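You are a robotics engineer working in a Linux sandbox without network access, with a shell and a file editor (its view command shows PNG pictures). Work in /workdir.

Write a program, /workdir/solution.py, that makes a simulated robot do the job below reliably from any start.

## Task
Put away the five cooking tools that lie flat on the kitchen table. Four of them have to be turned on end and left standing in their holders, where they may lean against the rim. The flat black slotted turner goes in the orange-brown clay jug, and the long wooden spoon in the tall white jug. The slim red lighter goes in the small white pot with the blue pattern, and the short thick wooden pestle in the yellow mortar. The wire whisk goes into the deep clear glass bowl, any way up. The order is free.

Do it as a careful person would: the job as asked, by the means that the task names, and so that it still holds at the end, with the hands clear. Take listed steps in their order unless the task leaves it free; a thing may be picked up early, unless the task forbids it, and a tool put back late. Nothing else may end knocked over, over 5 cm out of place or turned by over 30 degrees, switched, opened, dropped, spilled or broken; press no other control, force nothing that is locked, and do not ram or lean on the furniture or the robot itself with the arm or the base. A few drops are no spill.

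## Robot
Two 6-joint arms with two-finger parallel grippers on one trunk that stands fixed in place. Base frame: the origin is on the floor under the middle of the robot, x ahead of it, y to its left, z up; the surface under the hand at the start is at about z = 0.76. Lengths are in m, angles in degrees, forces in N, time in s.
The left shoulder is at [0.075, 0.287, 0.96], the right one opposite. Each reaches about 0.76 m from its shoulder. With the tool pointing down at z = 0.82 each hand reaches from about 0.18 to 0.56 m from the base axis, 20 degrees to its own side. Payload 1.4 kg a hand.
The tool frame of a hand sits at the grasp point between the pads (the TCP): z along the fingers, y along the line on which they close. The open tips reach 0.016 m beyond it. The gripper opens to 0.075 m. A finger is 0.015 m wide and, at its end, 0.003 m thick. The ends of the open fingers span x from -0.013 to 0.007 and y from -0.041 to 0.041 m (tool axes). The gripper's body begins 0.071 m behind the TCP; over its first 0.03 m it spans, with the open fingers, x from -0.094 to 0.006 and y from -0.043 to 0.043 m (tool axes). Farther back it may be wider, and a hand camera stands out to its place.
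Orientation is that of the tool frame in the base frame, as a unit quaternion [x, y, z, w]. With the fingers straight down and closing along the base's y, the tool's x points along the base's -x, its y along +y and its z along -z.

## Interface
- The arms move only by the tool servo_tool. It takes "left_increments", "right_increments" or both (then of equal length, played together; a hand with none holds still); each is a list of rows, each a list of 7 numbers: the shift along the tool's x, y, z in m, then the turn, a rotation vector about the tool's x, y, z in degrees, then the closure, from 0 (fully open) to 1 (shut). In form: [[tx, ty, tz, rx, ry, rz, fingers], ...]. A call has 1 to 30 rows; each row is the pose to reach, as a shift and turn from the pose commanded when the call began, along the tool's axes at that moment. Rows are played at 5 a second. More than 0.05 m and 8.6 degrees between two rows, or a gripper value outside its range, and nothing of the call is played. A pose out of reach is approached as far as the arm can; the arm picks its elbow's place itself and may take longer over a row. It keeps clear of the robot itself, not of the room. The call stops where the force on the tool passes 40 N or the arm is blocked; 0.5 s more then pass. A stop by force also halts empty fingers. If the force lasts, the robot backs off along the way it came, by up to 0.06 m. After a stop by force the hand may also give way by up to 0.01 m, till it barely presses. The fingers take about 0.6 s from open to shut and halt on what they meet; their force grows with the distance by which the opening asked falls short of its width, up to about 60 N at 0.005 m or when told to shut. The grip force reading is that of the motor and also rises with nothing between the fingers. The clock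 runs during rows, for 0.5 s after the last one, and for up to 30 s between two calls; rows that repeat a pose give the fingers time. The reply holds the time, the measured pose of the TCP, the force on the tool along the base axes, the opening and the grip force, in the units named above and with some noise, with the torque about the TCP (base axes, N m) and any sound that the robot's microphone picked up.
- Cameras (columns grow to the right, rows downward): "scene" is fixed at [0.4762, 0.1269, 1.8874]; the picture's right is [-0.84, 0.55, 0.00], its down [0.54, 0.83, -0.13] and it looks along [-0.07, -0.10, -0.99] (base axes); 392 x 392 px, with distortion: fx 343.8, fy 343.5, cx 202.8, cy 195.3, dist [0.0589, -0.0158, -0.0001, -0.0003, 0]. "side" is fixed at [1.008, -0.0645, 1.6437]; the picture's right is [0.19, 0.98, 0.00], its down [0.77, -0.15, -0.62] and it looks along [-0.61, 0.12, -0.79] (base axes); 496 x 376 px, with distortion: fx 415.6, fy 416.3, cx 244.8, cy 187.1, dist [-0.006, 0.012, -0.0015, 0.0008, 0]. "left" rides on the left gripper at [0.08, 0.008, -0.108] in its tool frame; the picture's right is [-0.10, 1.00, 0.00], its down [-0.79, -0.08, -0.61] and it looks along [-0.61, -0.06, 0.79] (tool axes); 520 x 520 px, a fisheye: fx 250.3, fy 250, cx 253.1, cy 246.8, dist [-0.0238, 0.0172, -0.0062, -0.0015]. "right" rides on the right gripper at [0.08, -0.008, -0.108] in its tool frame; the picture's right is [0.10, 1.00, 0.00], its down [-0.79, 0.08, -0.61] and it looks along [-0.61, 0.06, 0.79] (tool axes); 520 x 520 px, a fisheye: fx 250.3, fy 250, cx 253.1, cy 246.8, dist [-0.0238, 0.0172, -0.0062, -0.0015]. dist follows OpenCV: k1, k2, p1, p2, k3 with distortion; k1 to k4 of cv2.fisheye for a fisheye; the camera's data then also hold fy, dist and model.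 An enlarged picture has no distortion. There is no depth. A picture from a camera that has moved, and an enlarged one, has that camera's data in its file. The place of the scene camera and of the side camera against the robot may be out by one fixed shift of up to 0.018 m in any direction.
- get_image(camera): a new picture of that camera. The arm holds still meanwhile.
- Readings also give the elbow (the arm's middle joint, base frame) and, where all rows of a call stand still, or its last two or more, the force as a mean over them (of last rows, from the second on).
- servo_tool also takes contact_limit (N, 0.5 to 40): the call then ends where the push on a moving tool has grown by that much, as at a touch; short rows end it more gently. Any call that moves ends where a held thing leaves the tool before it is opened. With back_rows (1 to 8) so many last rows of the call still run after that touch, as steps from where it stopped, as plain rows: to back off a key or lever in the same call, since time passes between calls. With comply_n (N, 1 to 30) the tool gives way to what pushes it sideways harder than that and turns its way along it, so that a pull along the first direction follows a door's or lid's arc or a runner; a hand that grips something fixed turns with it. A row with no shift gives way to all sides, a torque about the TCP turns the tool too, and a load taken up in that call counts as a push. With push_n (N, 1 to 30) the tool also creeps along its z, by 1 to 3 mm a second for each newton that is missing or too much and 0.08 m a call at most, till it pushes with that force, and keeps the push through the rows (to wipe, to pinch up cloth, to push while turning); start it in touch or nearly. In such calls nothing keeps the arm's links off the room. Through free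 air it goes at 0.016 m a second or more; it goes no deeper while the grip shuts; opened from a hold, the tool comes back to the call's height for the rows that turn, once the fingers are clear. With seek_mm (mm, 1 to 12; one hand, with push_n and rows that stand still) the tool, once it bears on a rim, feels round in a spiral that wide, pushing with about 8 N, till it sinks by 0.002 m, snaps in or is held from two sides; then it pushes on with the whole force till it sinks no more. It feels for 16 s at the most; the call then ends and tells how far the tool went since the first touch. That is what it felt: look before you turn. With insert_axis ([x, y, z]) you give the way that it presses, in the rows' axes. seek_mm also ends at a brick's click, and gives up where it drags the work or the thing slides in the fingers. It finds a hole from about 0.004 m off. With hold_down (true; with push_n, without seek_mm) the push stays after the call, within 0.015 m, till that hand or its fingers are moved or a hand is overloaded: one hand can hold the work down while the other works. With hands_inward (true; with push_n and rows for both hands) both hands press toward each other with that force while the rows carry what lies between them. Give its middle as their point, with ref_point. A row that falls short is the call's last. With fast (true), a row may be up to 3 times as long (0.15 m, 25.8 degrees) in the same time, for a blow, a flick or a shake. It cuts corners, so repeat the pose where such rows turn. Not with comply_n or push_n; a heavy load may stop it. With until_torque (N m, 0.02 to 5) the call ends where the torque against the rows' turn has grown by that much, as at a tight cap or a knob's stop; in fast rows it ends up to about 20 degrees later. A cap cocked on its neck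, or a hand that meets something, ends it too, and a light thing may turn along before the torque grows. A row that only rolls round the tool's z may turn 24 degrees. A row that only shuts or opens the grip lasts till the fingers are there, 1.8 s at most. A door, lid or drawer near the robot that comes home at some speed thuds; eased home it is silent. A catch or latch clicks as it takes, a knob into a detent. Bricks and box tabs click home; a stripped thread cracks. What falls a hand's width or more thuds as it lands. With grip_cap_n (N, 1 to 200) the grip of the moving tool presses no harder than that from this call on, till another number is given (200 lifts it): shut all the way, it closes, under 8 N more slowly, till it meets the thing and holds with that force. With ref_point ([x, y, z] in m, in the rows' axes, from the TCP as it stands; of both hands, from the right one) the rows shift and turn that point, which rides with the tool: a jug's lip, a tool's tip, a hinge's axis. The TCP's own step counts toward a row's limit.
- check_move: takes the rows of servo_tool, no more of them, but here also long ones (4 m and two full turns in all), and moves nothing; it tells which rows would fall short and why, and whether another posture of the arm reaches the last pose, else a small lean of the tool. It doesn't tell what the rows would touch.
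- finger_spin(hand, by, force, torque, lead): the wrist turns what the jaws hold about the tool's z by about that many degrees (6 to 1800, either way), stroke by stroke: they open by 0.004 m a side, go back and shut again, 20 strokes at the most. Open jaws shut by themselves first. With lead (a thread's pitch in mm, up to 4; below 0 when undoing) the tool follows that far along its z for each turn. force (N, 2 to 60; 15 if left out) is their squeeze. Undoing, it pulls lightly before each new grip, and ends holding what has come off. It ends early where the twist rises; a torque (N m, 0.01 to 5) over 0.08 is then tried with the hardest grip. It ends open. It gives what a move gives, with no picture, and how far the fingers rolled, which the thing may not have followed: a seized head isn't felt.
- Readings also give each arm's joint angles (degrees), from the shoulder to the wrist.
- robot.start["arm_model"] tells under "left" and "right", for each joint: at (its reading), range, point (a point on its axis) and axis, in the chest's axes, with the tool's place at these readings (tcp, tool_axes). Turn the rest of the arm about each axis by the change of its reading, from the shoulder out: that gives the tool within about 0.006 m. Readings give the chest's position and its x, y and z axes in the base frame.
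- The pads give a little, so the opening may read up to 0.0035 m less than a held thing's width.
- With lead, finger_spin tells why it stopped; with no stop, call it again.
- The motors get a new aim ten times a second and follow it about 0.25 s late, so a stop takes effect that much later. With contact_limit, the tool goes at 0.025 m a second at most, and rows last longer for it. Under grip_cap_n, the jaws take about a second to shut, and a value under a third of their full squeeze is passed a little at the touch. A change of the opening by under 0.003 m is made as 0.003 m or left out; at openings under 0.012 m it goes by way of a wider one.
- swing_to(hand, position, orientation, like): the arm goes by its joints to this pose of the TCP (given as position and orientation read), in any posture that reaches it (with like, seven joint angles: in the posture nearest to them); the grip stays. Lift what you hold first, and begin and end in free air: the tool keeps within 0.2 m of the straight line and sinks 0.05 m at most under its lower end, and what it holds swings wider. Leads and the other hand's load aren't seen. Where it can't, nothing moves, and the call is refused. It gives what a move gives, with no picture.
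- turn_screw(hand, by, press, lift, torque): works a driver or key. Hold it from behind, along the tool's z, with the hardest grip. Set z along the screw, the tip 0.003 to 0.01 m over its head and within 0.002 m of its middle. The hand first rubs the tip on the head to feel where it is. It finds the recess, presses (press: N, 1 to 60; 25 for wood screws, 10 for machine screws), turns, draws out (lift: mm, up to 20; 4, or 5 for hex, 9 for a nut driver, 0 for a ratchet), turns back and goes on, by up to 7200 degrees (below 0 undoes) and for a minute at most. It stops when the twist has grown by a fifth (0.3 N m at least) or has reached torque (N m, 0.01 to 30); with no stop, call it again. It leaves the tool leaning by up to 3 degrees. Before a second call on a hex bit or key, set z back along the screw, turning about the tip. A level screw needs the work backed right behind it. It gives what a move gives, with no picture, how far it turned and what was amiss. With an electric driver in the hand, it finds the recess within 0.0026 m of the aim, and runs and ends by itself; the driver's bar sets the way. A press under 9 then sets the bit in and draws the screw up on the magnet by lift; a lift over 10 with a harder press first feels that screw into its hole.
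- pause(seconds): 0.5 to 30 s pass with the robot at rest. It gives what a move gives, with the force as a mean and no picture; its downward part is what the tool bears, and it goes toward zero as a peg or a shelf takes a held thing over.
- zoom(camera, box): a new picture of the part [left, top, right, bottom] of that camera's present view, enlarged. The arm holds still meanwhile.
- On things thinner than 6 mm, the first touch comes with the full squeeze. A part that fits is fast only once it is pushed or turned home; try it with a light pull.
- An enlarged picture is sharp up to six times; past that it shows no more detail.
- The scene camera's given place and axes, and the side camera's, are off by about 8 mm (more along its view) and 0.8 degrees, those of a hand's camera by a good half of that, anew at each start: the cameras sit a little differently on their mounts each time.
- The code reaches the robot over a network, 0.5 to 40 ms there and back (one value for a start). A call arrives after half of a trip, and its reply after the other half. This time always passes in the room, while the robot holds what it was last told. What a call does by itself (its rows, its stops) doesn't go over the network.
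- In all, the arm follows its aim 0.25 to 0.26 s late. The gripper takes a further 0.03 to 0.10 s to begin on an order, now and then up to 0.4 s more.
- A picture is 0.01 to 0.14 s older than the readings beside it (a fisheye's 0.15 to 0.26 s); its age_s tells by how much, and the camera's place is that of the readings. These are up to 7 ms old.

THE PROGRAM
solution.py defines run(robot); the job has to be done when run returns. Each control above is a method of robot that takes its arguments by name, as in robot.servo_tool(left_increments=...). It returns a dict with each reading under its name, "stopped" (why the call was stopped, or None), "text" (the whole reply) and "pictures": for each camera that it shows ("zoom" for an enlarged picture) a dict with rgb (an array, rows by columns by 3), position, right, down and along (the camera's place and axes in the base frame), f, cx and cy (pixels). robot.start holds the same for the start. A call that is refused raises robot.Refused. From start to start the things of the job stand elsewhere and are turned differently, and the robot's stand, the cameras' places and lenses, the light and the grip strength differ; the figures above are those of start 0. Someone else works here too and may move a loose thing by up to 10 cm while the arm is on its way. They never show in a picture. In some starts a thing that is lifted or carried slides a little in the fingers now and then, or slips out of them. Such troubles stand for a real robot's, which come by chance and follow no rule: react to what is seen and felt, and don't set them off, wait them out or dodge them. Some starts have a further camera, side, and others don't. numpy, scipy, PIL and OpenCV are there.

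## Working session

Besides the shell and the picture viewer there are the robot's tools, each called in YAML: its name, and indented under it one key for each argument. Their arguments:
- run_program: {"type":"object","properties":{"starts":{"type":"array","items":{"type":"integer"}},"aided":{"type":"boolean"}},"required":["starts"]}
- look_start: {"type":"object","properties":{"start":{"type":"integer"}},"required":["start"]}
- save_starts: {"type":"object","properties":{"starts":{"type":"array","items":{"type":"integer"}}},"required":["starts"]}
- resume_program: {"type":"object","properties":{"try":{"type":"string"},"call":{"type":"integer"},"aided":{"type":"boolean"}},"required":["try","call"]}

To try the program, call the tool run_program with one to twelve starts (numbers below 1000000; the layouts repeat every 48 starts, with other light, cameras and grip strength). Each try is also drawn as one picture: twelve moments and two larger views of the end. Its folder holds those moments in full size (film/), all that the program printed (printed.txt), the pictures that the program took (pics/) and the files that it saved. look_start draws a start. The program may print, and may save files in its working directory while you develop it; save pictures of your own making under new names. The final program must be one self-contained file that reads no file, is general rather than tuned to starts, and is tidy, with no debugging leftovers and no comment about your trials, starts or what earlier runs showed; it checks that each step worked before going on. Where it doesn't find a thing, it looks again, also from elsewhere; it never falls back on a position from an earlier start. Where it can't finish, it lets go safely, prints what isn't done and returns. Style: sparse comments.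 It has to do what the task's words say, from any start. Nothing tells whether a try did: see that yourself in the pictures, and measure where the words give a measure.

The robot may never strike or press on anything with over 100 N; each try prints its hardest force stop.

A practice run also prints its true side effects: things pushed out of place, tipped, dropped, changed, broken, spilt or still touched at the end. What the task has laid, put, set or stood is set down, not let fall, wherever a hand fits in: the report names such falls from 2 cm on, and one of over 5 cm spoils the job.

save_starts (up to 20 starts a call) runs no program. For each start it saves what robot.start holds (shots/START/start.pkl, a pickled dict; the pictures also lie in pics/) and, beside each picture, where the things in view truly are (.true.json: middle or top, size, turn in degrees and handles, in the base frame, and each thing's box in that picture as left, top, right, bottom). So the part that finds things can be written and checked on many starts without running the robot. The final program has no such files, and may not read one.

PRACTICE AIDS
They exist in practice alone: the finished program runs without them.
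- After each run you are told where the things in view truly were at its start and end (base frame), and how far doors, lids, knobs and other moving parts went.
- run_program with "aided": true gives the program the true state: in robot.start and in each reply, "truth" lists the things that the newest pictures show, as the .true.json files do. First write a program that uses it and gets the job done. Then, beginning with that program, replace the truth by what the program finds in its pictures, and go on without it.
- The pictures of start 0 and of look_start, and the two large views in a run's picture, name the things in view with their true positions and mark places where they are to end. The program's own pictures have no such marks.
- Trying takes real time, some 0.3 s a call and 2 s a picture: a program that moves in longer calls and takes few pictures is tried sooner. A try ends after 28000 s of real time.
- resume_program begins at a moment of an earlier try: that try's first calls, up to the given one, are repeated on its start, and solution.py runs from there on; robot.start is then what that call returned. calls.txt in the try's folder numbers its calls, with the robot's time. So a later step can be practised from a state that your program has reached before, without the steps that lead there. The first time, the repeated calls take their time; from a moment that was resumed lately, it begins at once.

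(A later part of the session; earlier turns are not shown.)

```bash
cd /workdir/dev; cat src/b_things.py src/c_vision.py
```

```text
class Thing:
    """Something on the table. Its x axis runs along a tool, or from a vessel's axis to its handle."""

    def __init__(self, name, M):
        self.name, self.M = name, M

    def moved(self, M):
        return type(self)(self.name, M)

    @property
    def middle(self):
        return carry(self.M, self.centre[None])[0]

    def outline(self, eye):
        """Points and tangents of the outline as seen from eye."""
        points, tangents = self.own_outline(carry(inverse(self.M), eye[None])[0])
        return carry(self.M, points), tangents @ self.M[:3, :3].T


class Tool(Thing):
    def __init__(self, name, M):
        super().__init__(name, M)
        self.shape = TOOLS[name]
        self.length = self.shape[-1, 0]
        self.centre = self.axis_at(self.length / 2)
        self.slack = spread((0, 1.5, 1.5), (6, 4, 2)) if name == "pestle" else spread((2, 0.2, 1.5), (6, 4, 0.5))

    def axis_at(self, s):
        s = np.asarray(s, float)
        return np.stack([s, 0 * s, np.interp(s, self.shape[:, 0], self.shape[:, 3])], -1)

    def width_at(self, s):
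        return 2 * np.interp(s, self.shape[:, 0], self.shape[:, 1])

    def own_outline(self, eye):
        s, a, b, _ = spaced(self.shape, self.length / 60, 2).T
        middle = self.axis_at(s)
        half = np.stack([0 * s, a, b], -1) + 1e-6
        side = half * unit(half * np.cross([1, 0, 0], eye - middle))
        return segments([middle + side, (middle - side)[::-1]])

    def skin(self):
        return carry(self.M, self.axis_at(np.linspace(0.03, 0.97, 30) * self.length))

    def own_balls(self):
        s = np.linspace(0.006, self.length - 0.006, int(self.length / 0.012))
        a, b = (np.interp(s, self.shape[:, 0], self.shape[:, k]) for k in (1, 2))
        radius = np.minimum(np.maximum(b, np.minimum(a, 0.007)), np.minimum(s, self.length - s))
        middle, out = self.axis_at(s), (a - radius)[:, None] * [0, 1, 0]
        wide = a - radius > 0.003
        return joined([(middle, radius), ((middle + out)[wide], radius[wide]), ((middle - out)[wide], radius[wide])])

    def balls(self):
        points, radii = self.own_balls()
        return carry(self.M, points), radii

    def hides(self, points, eye):
        return behind(points, eye, *self.balls())

    def distance(self, points):
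        return ball_distance(points, *self.balls())

    def gap(self, points):
        """The distance as seen from above."""
        centres, radii = self.balls()
        return ball_distance(points * [1, 1, 0], centres * [1, 1, 0], radii)


class Vessel(Thing):
    slack = spread((0, 0, 3), (5, 5, 0))

    def __init__(self, name, M):
        super().__init__(name, M)
        self.wall = VESSELS[name]
        self.height, self.rim = self.wall[-1]
        self.centre = self.height * UP
        self.handle = np.insert(spaced(HANDLES[name], 0.008), 1, 0, 1) if name in HANDLES else np.zeros((0, 3))

    def covers(self, points, eye):
        z = np.linspace(0, self.height, 14)
        t = (z - points[:, 2:]) / (eye[2] - points[:, 2:] + 1e-9)
        xy = points[:, None, :2] + t[..., None] * (eye - points)[:, None, :2]
        return ((np.linalg.norm(xy, axis=-1) < np.interp(z, *self.wall.T) - 0.002) & (t > 0) & (t < 1)).any(1)

    def hides(self, points, eye):
        if self.name == "bowl":
            return np.zeros(len(points), bool)
        own = inverse(self.M)
        return self.covers(carry(own, points), carry(own, eye[None])[0])

    def skin(self):
        return carry(self.M, self.centre + (self.rim - 0.008) * level(np.linspace(0, 2 * np.pi, 30)))

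    def flank(self, eye):
        """Points of the outer wall that face the eye."""
        way = eye - self.middle
        angle, z = combinations(np.linspace(-0.9, 0.9, 9), np.linspace(0.02, 0.07, 6))
        points = np.interp(z, *self.wall.T)[:, None] * level(angle + np.arctan2(way[1], way[0])) + z[:, None] * UP
        return self.M[:3, 3] + points[:len(points) if unit(way)[2] < 0.93 else 1]

    def own_outline(self, eye):
        out = level(np.linspace(0, 2 * np.pi, 64, endpoint=False))
        parts = []
        z = np.linspace(0.008, self.height - 0.008, 18)
        r = np.interp(z, *self.wall.T)
        slope = np.gradient(r, z)
        c = (r + slope * (eye[2] - z)) / np.hypot(*eye[:2])
        z, r, slope, c = (v[np.abs(c) < 0.8] for v in (z, r, slope, c))
        for sign in (1, -1):
            side = level(np.arctan2(eye[1], eye[0]) + sign * np.arccos(c))
            parts.append((r[:, None] * side + z[:, None] * UP, unit(UP + slope[:, None] * side)))
        if len(self.handle):
            side = HANDLE_RADIUS * unit(np.cross(np.gradient(self.handle, axis=0), eye - self.handle))
            parts.append(segments([self.handle + side, self.handle - side]))
        points, tangents = joined(parts)
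        seen = ~self.covers(points, eye)
        return joined([(self.centre + self.rim * out, np.cross(UP, out)), (points[seen], tangents[seen])])

    def gap(self, points):
        return np.linalg.norm((points - self.middle)[..., :2], axis=-1) - self.wall[0, 1]

    def distance(self, points):
        own = (points - self.M[:3, 3]) @ self.M[:3, :3]
        r, z = np.hypot(own[..., 0], own[..., 1]), own[..., 2]
        wall = np.abs(r - np.interp(z, *self.wall.T) + 0.0025)
        distance = np.hypot(wall, np.maximum(z - self.height, 0)) - 0.0025
        if len(self.handle):
            distance = np.minimum(distance, ball_distance(own, self.handle, np.full(len(self.handle), 0.007)))
        return distance


def apart(thing, things):
    return [other for other in things if other.name != thing.name]


def overlap(thing, others):
    """The share of a thing that lies where others are."""
    return np.mean(np.any([other.gap(thing.skin()) < 0.008 for other in others], 0))


def ball_distance(points, centres, radii):
    """From points to a cluster of balls; only a lower bound where that is far."""
    middle = centres.mean(0)
    distance = np.linalg.norm(points - middle, axis=-1) - (np.linalg.norm(centres - middle, axis=1) + radii).max()
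    near = distance < 0.04
    close = points[near] - middle
    squares = dot(close, close)[:, None] - 2 * close @ (centres - middle).T + dot(centres - middle, centres - middle)
    distance[near] = (np.sqrt(np.maximum(squares, 0)) - radii).min(1)
    return distance


def behind(points, eye, centres, radii):
    """Which points lie behind one of the balls."""
    way, centres = points - eye, centres - eye
    along = unit(way) @ centres.T
    between = (along > 0.03) & (along < np.linalg.norm(way, axis=1)[:, None])
    return (between & (dot(centres, centres) - along ** 2 < radii ** 2)).any(1)


def sample(image, uv):
    flat = uv.reshape(-1, 2).astype(np.float32)
    grid = np.resize(flat, (len(flat) // 1024 + 1, 1024, 2))
    values = cv2.remap(image, grid, None, cv2.INTER_LINEAR).reshape(-1, *image.shape[2:])
    return values[:len(flat)].reshape(uv.shape[:-1] + image.shape[2:])


def doubled(normal):
    x, y = normal[..., 0], normal[..., 1]
    return np.stack([x * x - y * y, 2 * x * y], -1)


def edge_field(log, matt):
    """Edge strength, 0 to 1, times the cosine and sine of twice the angle of the normal. Matt: without highlights."""
    soft = cv2.GaussianBlur(log, (0, 0), 0.9)
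    if matt:
        soft = 1.4 * np.log(np.maximum(np.exp(soft[..., 0]) - 0.5 * np.exp(soft[..., 2]) + 12, 25))
    gx, gy = (np.atleast_3d(cv2.Sobel(soft, cv2.CV_32F, *order)) / 8 for order in ((1, 0), (0, 1)))
    xx, yy, xy = (gx * gx).mean(2), (gy * gy).mean(2), (gx * gy).mean(2)
    size = np.sqrt(xx + yy) + 1e-6
    return np.stack([xx - yy, 2 * xy], -1) / (size * (cv2.dilate(size, np.ones((3, 3), np.uint8)) + 0.025))[..., None]


def blend(name, edge, colour_at):
    share, weights = WOODEN[name]
    return (1 - share) * edge + share * np.tanh(sum(colour_at(tap) @ w for tap, w in zip(TAPS, np.float32(weights))))


def likeness(chroma, name):
    tint = np.float32(TINTS[name])
    return np.exp(-0.5 * (((chroma - tint[:2]) / tint[2:]) ** 4).sum(-1))


class Lens:
    def __init__(self, picture):
        self.f = np.array([picture["f"], picture.get("fy", picture["f"])])
        self.c = np.array([picture["cx"], picture["cy"]])
        self.model, self.dist = picture.get("model"), picture.get("dist")
        self.size = np.array(picture["rgb"].shape[1::-1])
        rows = np.array([picture["right"], picture["down"], picture["along"]])
        self.given = pose(picture["position"], axes(rows[0], rows[2]))
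        self.M = self.given

    @property
    def eye(self):
        return self.M[:3, 3]

    def project(self, points):
        q = (points - self.eye) @ self.M[:3, :3]
        r = np.hypot(q[..., 0], q[..., 1]) + 1e-9
        if self.model == "fisheye":
            t = np.minimum(np.arctan2(r, q[..., 2]), 1.3)
            t = t * np.polyval(np.r_[self.dist[::-1], 1], t * t)
        else:
            t = np.minimum(r / np.maximum(q[..., 2], 1e-3), 3)
            if self.model == "radial":
                t = t * np.polyval([self.dist[1], self.dist[0], 1], np.minimum(t * t, 1.5))
        return self.c + self.f * q[..., :2] * (t / r)[..., None]

    def normals(self, points, tangents):
        uv = self.project(points)
        return uv, unit(self.project(points + 1e-4 * tangents) - uv)[..., ::-1] * [-1, 1]


class View(Lens):
    """A picture. place(view) gives its camera's pose from the unknowns; screens are balls that may hide things."""

    def __init__(self, picture, place, unknowns, doubt, screens=None):
        super().__init__(picture)
        self.log = np.log(picture["rgb"].astype(np.float32) + 25)
        self.soft = cv2.GaussianBlur(self.log, (0, 0), 0.7)
        chroma = -np.diff(self.soft, axis=2)
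        table = (np.abs(chroma - (0.22, 0.55)) < (0.15, 0.3)).all(2)
        self.chroma = chroma - np.float32(np.median(chroma[table], 0) if table.mean() > 0.05 else (0.25, 0.5))
        self.valid = np.zeros(self.log.shape[:2], np.float32)
        self.valid[3:-3, 3:-3] = 1
        if self.model == "fisheye":
            v, u = np.indices(self.valid.shape)
            self.valid[np.hypot(u - self.c[0], v - self.c[1]) > 1.06 * self.f[0]] = 0
        self.place, self.error, self.screens, self.fields = place, Unknown(doubt), screens, {}
        self.unknowns = unknowns + [self.error]
        self.update()

    def update(self):
        self.M = self.place(self)

    def field(self, wooden, blur):
        if wooden not in self.fields:
            self.fields[wooden] = edge_field(self.log, wooden) * self.valid[..., None]
        field = self.fields[wooden]
        return cv2.GaussianBlur(field, (0, 0), blur) * np.float32(np.sqrt(1 + blur * blur / 3)) if blur else field

    def shows(self, points, others=()):
        seen = sample(self.valid, self.project(points)) > 0.99
        if seen.any():
            if self.screens:
                seen &= ~behind(points, self.eye, *self.screens)
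            for other in others:
                seen &= ~other.hides(points, self.eye)
        return seen

    def colours(self, points, others=()):
        return sample(self.chroma, self.project(points))[self.shows(points, others)]


class Sight:
    """The part of a thing's outline that a picture can show."""

    def __init__(self, view, thing, things=()):
        points, tangents = thing.outline(view.eye)
        seen = view.shows(points, apart(thing, things))
        self.view, self.points, self.tangents = view, points[seen], tangents[seen]
        self.name = thing.name

    def agreement(self, M=np.eye(4), blur=0):
        """For each point, moved by M, how well an edge of the picture runs along its tangent: -1 to 1."""
        uv, normal = self.view.normals(carry(M, self.points), self.tangents @ np.swapaxes(M[..., :3, :3], -1, -2))
        value = dot(sample(self.view.field(self.name in WOODEN, blur), uv), doubled(normal))
        if self.name not in WOODEN:
            return value
        across = normal * self.view.f[0] / np.linalg.norm(self.points - self.view.eye, axis=1)[:, None]
        return blend(self.name, value, lambda tap: sample(self.view.soft, uv + tap * across))

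    def edges(self, reach):
        """Pixels from each point to the likeliest edge across it, a weight, and pixels per metre of shift."""
        view = self.view
        uv, normal = view.normals(self.points, self.tangents)
        gain = np.stack([dot(view.project(self.points + e) - uv, normal) for e in 1e-5 * np.eye(3)], -1) / 1e-5
        steps = np.arange(-np.ceil(reach) - 1, np.ceil(reach) + 1.1, 0.5)
        line = uv[:, None] + steps[:, None] * normal[:, None]
        along = normal[:, None, ::-1] * [1, -1]
        colour = sum(sample(view.soft, line + k * along) for k in (-1.5, 0, 1.5)) / 3
        size = np.sqrt((np.gradient(colour, 0.5, axis=1) ** 2).mean(2)) * (sample(view.valid, line) > 0.99)
        left, mid, right = size[:, :-2], size[:, 1:-1], size[:, 2:]
        peak = (mid >= left) & (mid > right) & (np.minimum(left, right) > 0)
        merit = peak * mid / (mid + 0.03) * np.exp(-(steps[1:-1] / reach) ** 2)
        best = np.arange(len(uv)), merit.argmax(1)
        bow = np.minimum(left[best] + right[best] - 2 * mid[best], -1e-9)
        offset = steps[1:-1][best[1]] + 0.25 * np.clip((left[best] - right[best]) / bow, -2, 2)
        return offset, merit[best] ** 2 / (1 + (2 * offset / reach) ** 2), gain


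def match(thing, views, things=()):
    """How well the worse half of a thing's outline agrees with the pictures, and how many points they show."""
    sights = [Sight(view, thing, things) for view in views]
    values = np.concatenate([sight.agreement() for sight in sights])
    half = np.concatenate([sight.tangents @ thing.M[:3, 0] > 0 for sight in sights])
    return min(values[part].sum() / (part.sum() + 12) for part in (half, ~half)), len(values)


def resemblance(thing, views, things=()):
    """How much a thing's place in the pictures looks like it, by outline and colour."""
    others = apart(thing, things)
    colours = np.concatenate([view.colours(thing.skin(), others) for view in views])
    score = match(thing, views, things)[0] * min(1, 0.3 + likeness(colours, thing.name).sum() / (len(colours) + 1))
    if thing.name in ("pot", "white jug"):
        wall = np.concatenate([view.colours(thing.flank(view.eye), others) for view in views])
        patterned = 0.05 * len(wall) + 2 < (wall[:, 1] < -0.7).sum() < 0.6 * len(wall)
        score *= 1 if patterned == (thing.name == "pot") else 0.6
    return score


def climb(sights, motion, sigma, count=1000, blurs=(3, 2, 1, 0.6)):
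    """Random search for the x whose motion(x) lays the sights on edges."""
    random = np.random.default_rng(0)
    best = np.zeros((1, len(sigma)))
    for k, blur in enumerate(blurs):
        x = best[random.integers(len(best), size=count)] + random.normal(size=(count, len(sigma))) * sigma * 0.35 ** k
        x = np.r_[best, x]
        M = motion(x)
        score = sum(sight.agreement(M, blur).sum(1) for sight in sights if len(sight.points))
        best = x[np.argsort(0.15 * ((x / (sigma + 1e-9)) ** 2).sum(1) - score)[:max(1, 24 >> 2 * k)]]
    return best[0]


def fit(views, things, free, unknowns=(), reaches=(4, 3, 2, 2, 1.5)):
    """Adjusts the things in free (name: spread) and the unknowns till outlines lie on edges."""
    shifts = {name: Unknown(sigma) for name, sigma in free.items()}
    start = {thing.name: thing.M for thing in things if thing.name in free}
    unknowns = list(unknowns) + list(shifts.values())
    ends = np.cumsum([0] + [len(u.x) for u in unknowns])
    column = dict(zip(unknowns, ends))

    def placed(thing):
        return start[thing.name] @ step(shifts[thing.name].x, thing.centre)

    def jacobian(place, own):
        J, back = np.zeros((6, ends[-1])), inverse(place())
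        for u in own:
            for k in range(len(u.x) if u in column else 0):
                u.x[k] += 1e-5
                J[:, column[u] + k] = twist_of(place() @ back) / 1e-5
                u.x[k] -= 1e-5
        return J

    for reach in reaches:
        for view in views:
            view.update()
        firm = np.concatenate([u.sigma ** -2 / (1 + ((u.x / u.sigma) ** 2).sum() / 20) for u in unknowns])
        H, g = np.diag(firm), -firm * np.concatenate([u.x for u in unknowns])
        moves = {t.name: jacobian(lambda: placed(t), [shifts[t.name]]) if t.name in free else 0 for t in things}
        for view in views:
            camera = jacobian(lambda: view.place(view), view.unknowns)
            for thing in things if camera.any() else [thing for thing in things if thing.name in free]:
                sight = Sight(view, thing, things)
                if len(sight.points) > 5 and thing.name not in WOODEN:
                    offset, weight, gain = sight.edges(reach)
                    weight = weight / (3 + dot(gain, gain) * 0.002 ** 2)
                    rows = np.c_[np.cross(sight.points, gain), gain] @ (moves[thing.name] - camera)
                    H += rows.T @ (weight[:, None] * rows)
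                    g += rows.T @ (weight * offset)
        change = np.linalg.solve(H, g)
        for u in unknowns:
            u.x += change[column[u]:column[u] + len(u.x)]
        for thing in things:
            if thing.name in free:
                thing.M = placed(thing)
    for view in views:
        view.update()


class Map:
    """The pictures laid out on a level plane at some height above the table."""
    CELL, BINS, MARGIN = 0.0016, 24, 115
    AREA = ((0.14, -0.62), (0.92, 0.62))

    def __init__(self, views, name, things=()):
        self.name, self.things = name, things
        height = VESSELS[name][-1, 0] if name in VESSELS else TOOLS[name][:, 3].mean()
        x, y = (np.arange(low, high, self.CELL) for low, high in zip(*self.AREA))
        self.points = np.stack(np.broadcast_arrays(x[None], y[:, None], TABLE + height), -1)
        size, grid = self.points.shape[1::-1], self.points[2::5, 2::5]
        coarse = grid.reshape(-1, 3)
        free = np.all([thing.gap(coarse) > 0.006 for thing in things if thing.name not in WOODEN], 0)
        field, log, total = np.zeros((3,) + self.points.shape, np.float32)
        for view in views:
            way = view.eye - coarse
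            detail = np.clip(view.f[0] * self.CELL * way[:, 2] / dot(way, way), 0, 0.7) ** 2
            weight = free * detail * np.clip(4 * unit(way)[:, 2] - 2.4, 0, 1) * view.shows(coarse, things)
            uv = np.float32(view.project(self.points))
            valid, near, warped = (cv2.remap(image, uv, None, cv2.INTER_LINEAR)
                                   for image in (view.valid, likeness(view.chroma, name), view.log))
            weight = cv2.resize(np.float32(weight).reshape(grid.shape[:2]), size) * cv2.erode(valid, np.ones((9, 9)))
            gate = weight * (0.2 + 0.8 * cv2.dilate(near, np.ones((5, 5))))
            field[..., :2] += gate[..., None] * edge_field(warped, name in WOODEN)
            log += weight[..., None] * warped
            total += weight[..., None]
        field, log = (cv2.GaussianBlur(image / (total + 1e-3), (0, 0), 1.1) for image in (field, log))
        known = cv2.erode(np.float32(total[..., 0] > 0.02), np.ones((9, 9)))
        self.layers = []
        for way in np.float32(level(np.arange(self.BINS) * 2 * np.pi / self.BINS)[:, :2]):
            layer = field[..., :2] @ doubled(way)
            if name in WOODEN:
                layer = known * blend(name, layer, lambda tap: cv2.warpAffine(log, np.c_[np.eye(2), -way * tap / self.CELL], size))
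            self.layers.append(np.pad(layer, self.MARGIN))

    def response(self, points, tangents):
        cells = np.round(points[:, :2] / self.CELL).astype(int) + self.MARGIN
        bins = np.round(np.arctan2(-tangents[:, 0], tangents[:, 1]) * self.BINS / (2 * np.pi)).astype(int) % self.BINS
        rows, columns = self.points.shape[:2]
        total = np.zeros((rows, columns), np.float32)
        for (j, i), k in zip(cells, bins):
            total += self.layers[k][i:i + rows, j:j + columns]
        return total / len(cells)

    def peaks(self, model, points, tangents, count):
        half = tangents @ model.M[:3, 0] > 0
        response = np.minimum(*(self.response(points[part], tangents[part]) for part in (half, ~half)))
        rows, columns = np.nonzero((response >= cv2.dilate(response, np.ones((15, 15), np.uint8))) & (response > 0.03))
        return [(response[rows[k], columns[k]], model.moved(pose(np.r_[self.points[rows[k], columns[k], :2], TABLE]) @ model.M))
                for k in np.argsort(-response[rows, columns])[:count]]

    def candidates(self, count, table):
        found, kept = [], []
        if self.name in VESSELS:
            model, out = Vessel(self.name, pose()), level(np.linspace(0, 2 * np.pi, 96, endpoint=False))
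            found = self.peaks(model, model.rim * out, np.cross(UP, out), 3 * count)
        else:
            tool = Tool(self.name, pose())
            for yaw in np.linspace(0, 2 * np.pi, int(tool.length * 330), endpoint=False):
                model = tool.moved(pose(R=turn(yaw * UP)) @ pose(-tool.centre * [1, 1, 0]))
                found += self.peaks(model, *(part[::2] for part in model.outline(10 * UP)), 6)
        for _, thing in sorted(found, key=lambda pair: -pair[0]):
            new = all(np.linalg.norm(thing.middle - t.middle) > 0.015 or dot(thing.M[:3, 0], t.M[:3, 0]) < 0.9 for t in kept)
            if new and len(kept) < count and table.inset(thing.middle) > -0.02 and overlap(thing, self.things) < 0.45:
                kept.append(thing)
        return kept


class Table:
    """The outline of the table top, as far as the pictures show it."""

    def __init__(self, views):
        x, y = np.arange(0.1, 1, 0.005), np.arange(-0.7, 0.7, 0.005)
        points = np.stack(np.broadcast_arrays(x[None], y[:, None], TABLE), -1)
        wood = np.zeros(points.shape[:2], np.uint8)
        for view in views:
            uv = view.project(points)
            wood |= (sample(view.valid, uv) > 0.99) & (np.abs(sample(view.chroma, uv)) < (0.07, 0.18)).all(2)
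        wood = cv2.morphologyEx(wood, cv2.MORPH_OPEN, np.ones((5, 5)))
        _, labels, stats, _ = cv2.connectedComponentsWithStats(wood, connectivity=4)
        top = labels == 1 + stats[1:, cv2.CC_STAT_AREA].argmax()
        self.sides = ConvexHull(points[top][:, :2]).equations

    def inset(self, points):
        """How far within the outline the points are."""
        return -(points[..., :2] @ self.sides[:, :2].T + self.sides[:, 2]).max(-1)
```

```bash
cd /workdir/dev; cat src/d_rig.py src/e_survey.py src/f_plan.py
```

```text
class Trouble(Exception):
    """A step didn't work."""


def hand_balls(width):
    fingers = [FINGER_BALLS * [1, side, 1, 1] + [0, side * width / 2, 0, 0] for side in (1, -1)]
    balls = np.concatenate(fingers + [PALM_BALLS])
    return balls[:, :3], balls[:, 3]


class Fingers:
    """The open fingers, as a landmark for their own camera."""
    name = "fingers"

    def outline(self, eye):
        return joined([segments([spaced(edge * [1, side, 1], 0.002)]) for edge in FINGER_EDGES for side in (1, -1)])


class Arm:
    """One arm: what its readings are off by, where it was told to be, and its moves."""

    def __init__(self, rig, name):
        start = rig.robot.start
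        self.rig, self.name = rig, name
        self.chain = Chain(start["arm_model"][name], np.array(start["chest position"]))
        self.offsets, self.shift = Unknown([1, 2, 3, 5, 3, 3]), Unknown([0.004] * 3)
        self.seat = Unknown(spread(0.45, 0.7))
        self.command = self.reading
        self.mount = inverse(self.command) @ Lens(start["pictures"][name]).given
        self.bias, self.width, self.load = pose(), OPEN, None

    def read(self, what):
        return self.rig.reply[f"{self.name}_{what}"]

    @property
    def reading(self):
        return pose(self.read("position"), Rot.from_quat(self.read("orientation")).as_matrix())

    @property
    def q(self):
        return self.chain.inverse(self.reading)[0]

    @property
    def M(self):
        return self.forward(self.q) @ self.bias

    def forward(self, q):
        """Where the tool truly is when the joints read q."""
        return self.chain.forward(q + self.offsets.x)[0] @ pose(self.shift.x)

    def inverse(self, M):
        """What the joints read when the tool is at M, and how many degrees they keep from their limits."""
        q, fold = self.chain.inverse(M @ pose(-self.shift.x))
        q = q - self.offsets.x
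        low, high = self.chain.limits.T
        return q, np.minimum(np.minimum(q - low, high - q).min(-1), (np.minimum(fold, fold - self.offsets.x[2]) - 15) / 2)

    def link_balls(self, q):
        points = self.chain.forward(q + self.offsets.x)[1]
        return np.einsum("bj,...jk->...bk", LINK_BALLS[:, :4], points), LINK_BALLS[:, 4]

    def balls(self):
        centres, radii = hand_balls(self.read("opening"))
        return joined([self.link_balls(self.q), (carry(self.M, centres), radii)])

    def play(self, commands, **options):
        """Sends poses, in the terms of the readings. Tells whether all of them were played."""
        for k in range(0, len(commands), 30):
            steps = inverse(self.command) @ commands[k:k + 30]
            rows = np.c_[steps[:, :3, 3], Rot.from_matrix(steps[:, :3, :3]).as_rotvec(degrees=True),
                         np.full(len(steps), 1 - self.width / OPEN)]
            self.rig.reply = self.rig.robot.servo_tool(**{self.name + "_increments": rows.tolist()}, **options)
            self.command = self.command @ steps[-1]
            if self.rig.reply["stopped"]:
                self.command = self.reading
                return False
        return True

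    def follow(self, path, pace=0.8):
        """Moves the joints through the postures of path."""
        path = np.array([self.chain.inverse(self.command)[0]] + list(path))
        q = spaced(path, 0.2, 6)
        poses = self.chain.forward(q)[0]
        change = inverse(poses[:-1]) @ poses[1:]
        effort = np.maximum.reduce([np.linalg.norm(change[:, :3, 3], axis=1) / 0.05,
                                    Rot.from_matrix(change[:, :3, :3]).magnitude() / np.radians(8.6),
                                    np.abs(np.diff(q, axis=0)).max(1) / 9])
        done = np.r_[0, np.cumsum(effort)] / pace
        count = int(done[-1]) + 2
        at = np.r_[0.5, np.arange(1.5, count - 1), count - 1, count - 1] / (count - 1)
        self.bias = pose()
        if not self.play(poses[np.minimum(np.searchsorted(done, at * done[-1]), len(poses) - 1)]):
            raise Trouble(f"the {self.name} arm was stopped: {self.rig.reply['stopped']}")


class Rig:
    """The robot with its cameras."""

    def __init__(self, robot):
        self.robot, self.reply = robot, robot.start
        self.arms = [Arm(self, name) for name in ("left", "right")]
        self.fixed = {name: (Lens(picture), Unknown(spread(0.7, 12)))
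                      for name, picture in robot.start["pictures"].items() if name in ("scene", "side")}

    def other(self, arm):
        return self.arms[arm is self.arms[0]]

    def zoom(self, camera, point, size):
        lens, error = self.fixed[camera]
        half = min(size / 2 * lens.f[0] / np.linalg.norm(point - lens.eye), lens.size.min() / 2 - 1)
        centre = np.clip(lens.project(np.asarray(point)), half, lens.size - half)
        picture = self.robot.zoom(camera=camera, box=np.r_[centre - half, centre + half].tolist())["pictures"]["zoom"]
        return View(picture, lambda view: view.given @ step(error.x), [error], spread(0, 0),
                    joined(arm.balls() for arm in self.arms))

    def overview(self):
        spots = [("scene", (x, y, TABLE), 0.5) for x in (0.39, 0.71) for y in (-0.34, 0.02, 0.38)]
        spots += [("side", (0.52, y, TABLE + 0.04), 0.65) for y in (-0.2, 0.2) if "side" in self.fixed]
        return [self.zoom(*spot) for spot in spots]

    def hand_view(self, arm):
        q = arm.q
        picture = self.robot.get_image(camera=arm.name)["pictures"][arm.name]
        upper = tuple(part[:-2] for part in arm.link_balls(q))
        view = View(picture, lambda view: arm.forward(q) @ step(arm.seat.x) @ step(view.error.x) @ arm.mount,
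                    [arm.offsets, arm.shift, arm.seat], spread(0.25, 2), joined([upper, self.other(arm).balls()]))
        view.arm, view.unmasked = arm, view.valid.copy()
        finger = FINGER_HULL + [0, arm.read("opening") / 2, 0]
        for hull in (finger, finger * [1, -1, 1], np.r_[PALM_HULL, PALM_HULL * [1, -1, 1]]):
            corners = cv2.convexHull(np.int32(view.project(carry(arm.forward(q), hull))))
            cv2.fillConvexPoly(view.valid, corners, 0)
            cv2.polylines(view.valid, [corners], True, 0, 9)
        return view

    def seat_camera(self, arm, views):
        """Finds where the arm's camera sits against the open fingers."""
        shift, copies = Unknown(spread(0, 5)), [copy.copy(view) for view in views]
        for view in copies:
            view.place, view.unknowns = lambda _: step(shift.x) @ arm.mount, [shift]
            view.valid, view.screens, view.fields = view.unmasked, None, {}
            view.update()
        shift.x = -climb([Sight(view, Fingers()) for view in copies], step, shift.sigma)
        fit(copies, [Fingers()], {}, [shift], (3, 2, 2))
        arm.mount = step(shift.x) @ arm.mount


LANDMARKS = ("mortar", "clay jug", "turner", "lighter", "whisk")
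SEARCH_ORDER = ("mortar", "clay jug", "white jug", "pot", "bowl", "turner", "lighter", "whisk", "spoon", "pestle")


def turn_handle(jug, views, things):
    """Turns a jug about its axis to where something of its colour stands out from it."""
    def score(M):
        points, total = carry(M, jug.handle), 0
        for view in views:
            beyond = points + 0.3 * unit(points - view.eye)
            clear = ~np.any([thing.hides(beyond, view.eye) for thing in things if thing.name in VESSELS], 0)
            total += (likeness(view.colours(points[clear], things), jug.name) - 0.4).sum() if clear.any() else 0
        return total

    jug.M = max(jug.M @ pose(R=turn(np.radians(np.arange(0, 360, 5))[:, None] * UP)), key=score)


def settle(thing, views, things, sigma, count=120):
    """Moves a thing, within sigma, to where the pictures show it."""
    M, sights = thing.M, [Sight(view, thing, things) for view in views]
    x = climb(sights, lambda x: M @ step(x, thing.centre) @ inverse(M), sigma, count, (1.5, 1, 0))
    thing.M = M @ step(x, thing.centre)
    if thing.name not in WOODEN:
        fit(views, apart(thing, things) + [thing], {thing.name: sigma}, reaches=(3, 2))


def find(name, views, things, table, count=6):
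    """The likeliest places of a thing, each with its score, the best first."""
    things = [thing for thing in things if thing.name != name]
    found = Map(views, name, things).candidates(count, table)
    for thing in found:
        settle(thing, views, things, thing.slack)
    return sorted(((resemblance(thing, views, things), thing) for thing in found), key=lambda pair: -pair[0])


def register(view, things, sigma, blurs):
    """Searches for the error of a hand camera's view that lays the things' outlines on edges."""
    view.error.x[:] = 0
    view.update()
    tool = view.M @ inverse(view.arm.mount)
    pivot = view.arm.mount[:3, 3]
    sights = [Sight(view, thing, things) for thing in things]
    x = climb(sights, lambda x: tool @ inverse(step(x, pivot)) @ inverse(tool), sigma, 1200, blurs)
    view.error.x = twist_of(step(x, pivot))
    view.update()


def calibrate(rig, views, things):
    unknowns = [error for _, error in rig.fixed.values()] + [view.error for view in views]
    unknowns += [u for arm in rig.arms for u in (arm.offsets, arm.shift, arm.seat)]
    fit(views, things, {thing.name: thing.slack * [1, 1, 1, 2, 2, 1] for thing in things}, unknowns, (5, 4, 3, 3, 2, 2))


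# For each tool: its holder, the height of that holder's floor, and the stations where it may be gripped (mm).
HOLDERS = {"pestle": ("mortar", 14), "spoon": ("white jug", 5), "turner": ("clay jug", 5), "lighter": ("pot", 5),
           "whisk": ("bowl", 9)}
# Ways to stand each tool: the station of its foot, how far that is from the holder's axis and above the floor,
# the leans in degrees, the stations where it may be gripped (the best first), and a cost.
STANDS = {
    "pestle": [(0, 0, 4, (22, 8), (130, 115, 145), 0), (170, 0, 4, (20, 8), (55, 40), 3)],
    "spoon": [(0, 0, 1, (8,), (185, 172, 198), 0), (299, 0, 1, (8,), (110, 90, 70), 1.5)],
    "turner": [(0, 0, 2, (11,), (195, 205), 0), (327, 0, 4, (8,), (100, 80, 60), 1.5)],
    "lighter": [(0, 0, 2, (10,), (112, 118), 0), (132, 0, 1, (10,), (20, 14), 0.7)],
    "whisk": [(0, -45, 14, (62,), (105, 90), 0), (289, -50, 25, (62,), (70, 90, 50), 1)],
}
FINGER_TIPS = metres([(5, 0, 16), (-10.5, 0, 16), (-14, 0, 12), (-25, 0, -1)])
HOVER = 0.06


def shortfall(value, wanted):
    return np.clip(1 - value / wanted, 0, None) ** 2


class Planner:
    """Grips, placings and paths for one arm among the things."""

    def __init__(self, arm, things):
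        self.arm, self.things, self.other = arm, things, arm.rig.other(arm).balls()

    def distance(self, centres, radii, things):
        x, z = centres[..., 0], centres[..., 2]
        base, far = np.maximum(x - 0.15, z - 0.91), np.maximum(0.88 - x, z - 1.02)
        distances = [base, far, ball_distance(centres, *self.other) - 0.015] + [thing.distance(centres) for thing in things]
        return (np.min(distances, 0) - radii).min(-1)

    def clearance(self, q, width, load=None, ignore=(), table=True):
        """For each posture, how far the arm, and the load (a tool in the hand's frame), keep from everything."""
        M = self.arm.forward(q)
        hand, radii = hand_balls(width)
        links, thick = self.arm.link_balls(q)
        hand = carry(M, hand)
        things = [thing for thing in self.things if thing.name not in ignore]
        least = [self.distance(hand, radii, things), self.distance(links[:, 4:], thick[4:], things) - 0.008,
                 (hand[..., 2] - TABLE - radii)[:, 0 if table else 2 * len(FINGER_BALLS):].min(1)]
        if load is not None:
            centres, sizes = (part[::2] for part in load.balls())
            centres = carry(M, centres)
            own = np.linalg.norm(centres[:, :, None] - links[:, None, :-2], axis=-1) - thick[:-2] - sizes[:, None]
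            least += [self.distance(centres, sizes, things), (centres[..., 2] - TABLE - sizes).min(1), own.min((1, 2))]
        return np.min(least, 0)

    def rate(self, stages, width, ignore, table):
        """The cost of going straight through stages of poses: infinite where the arm can't or would touch."""
        margin = np.min([self.arm.inverse(M)[1] for M in stages], 0)
        cost, able = np.full(len(margin), np.inf), np.nonzero(margin > 2)[0]
        if len(able):
            room = np.min([self.clearance(self.arm.inverse(M[able])[0], width, None, ignore, table) for M in stages], 0)
            cost[able] = np.where(room > 0.004, 3 * shortfall(margin[able], 12) + 6 * shortfall(room, 0.028), np.inf)
        return cost

    def grips(self, tool, stations, spare):
        """Poses in which the hand, spare wider than the tool, may take it from the table, and their costs."""
        k, tilt, roll, facing = combinations(np.arange(len(stations)), np.radians(np.arange(-30, 31, 10)),
                                             np.radians([0, -8, 8, -16, 16]), (1, -1))
        s = metres(stations)[k]
        along = unit(tool.M[:3, 0] * [1, 1, 0])
        down = np.sin(roll)[:, None] * np.cross(UP, along) - np.cos(roll)[:, None] * UP
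        cos, sin = np.cos(tilt)[:, None], np.sin(tilt)[:, None]
        M = pose(carry(tool.M, tool.axis_at(s)), axes(facing[:, None] * (cos * along - sin * down), cos * down + sin * along))
        width, slope = tool.width_at(s), np.abs(np.sin(roll))
        lowest = carry(M, FINGER_TIPS)[..., 2].min(1) - (width + spare) / 2 * slope - TABLE
        rise = np.maximum(0.0015 - lowest, 0)
        bite = M[:, 2, 3] - TABLE - (lowest + rise + (width + spare / 2) * slope)
        M[:, :3, 3] -= (rise / np.cos(roll))[:, None] * down
        cost = 0.3 * k + (tilt / 0.6) ** 2 + (roll / 0.25) ** 2 + 4 * shortfall(bite, 0.005)
        cost += self.rate([pose(h * UP) @ M for h in (0, HOVER / 2, HOVER)], width.max() + spare, [tool.name], False)
        centres, radii = hand_balls(width.min())
        rest = centres[:, 2] < -0.008
        cost[(tool.distance(carry(M, centres[rest])) - radii[rest]).min(1) < -0.002] = np.inf
        return M[cost < np.inf], cost[cost < np.inf]

    def placings(self, tool, holder, stand):
        """Poses of the tool as it is let go in its holder, the shifts to where it enters, and their costs."""
        foot, out, up, leans = stand[:4]
        k, way, roll = combinations(np.arange(len(leans)), np.radians(np.arange(0, 360, 45)), np.radians(np.arange(0, 360, 15)))
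        lean = np.radians(leans)[k][:, None]
        x = np.sin(lean) * level(way) + np.cos(lean) * UP
        at = holder.M[:3, 3] + (out * level(way) + (HOLDERS[tool.name][1] + up) * UP) / 1000
        end = pose(tool.axis_at(foot / 1000), turn(np.pi * UP * (foot > 0)))
        T = pose(at, axes(x, UP) @ turn(roll[:, None] * [1, 0, 0])) @ inverse(end)
        centres, radii = (part[::2] for part in tool.own_balls())
        room = self.distance(carry(T, centres), radii, apart(holder, apart(tool, self.things)))
        return T, pose((holder.middle[2] + 0.025 - at[:, 2:]) * UP), np.where(room > 0.01, 0.5 * k + 3 * shortfall(room, 0.04), np.inf)

    def put(self, load, holder, stand, placings=None):
        """The best pose of the hand to stand its load in the holder, the pose above it, and the cost."""
        T, entry, cost = placings or self.placings(load, holder, stand)
        M = T @ inverse(load.M)
        stages = [M, pose(entry[:, :3, 3] / 2) @ M, entry @ M, M @ pose(-0.04 * UP)]
        cost = cost + self.rate(stages, 0.045, [load.name], True)
        best = cost.argmin()
        return M[best], stages[2][best], cost[best]
```

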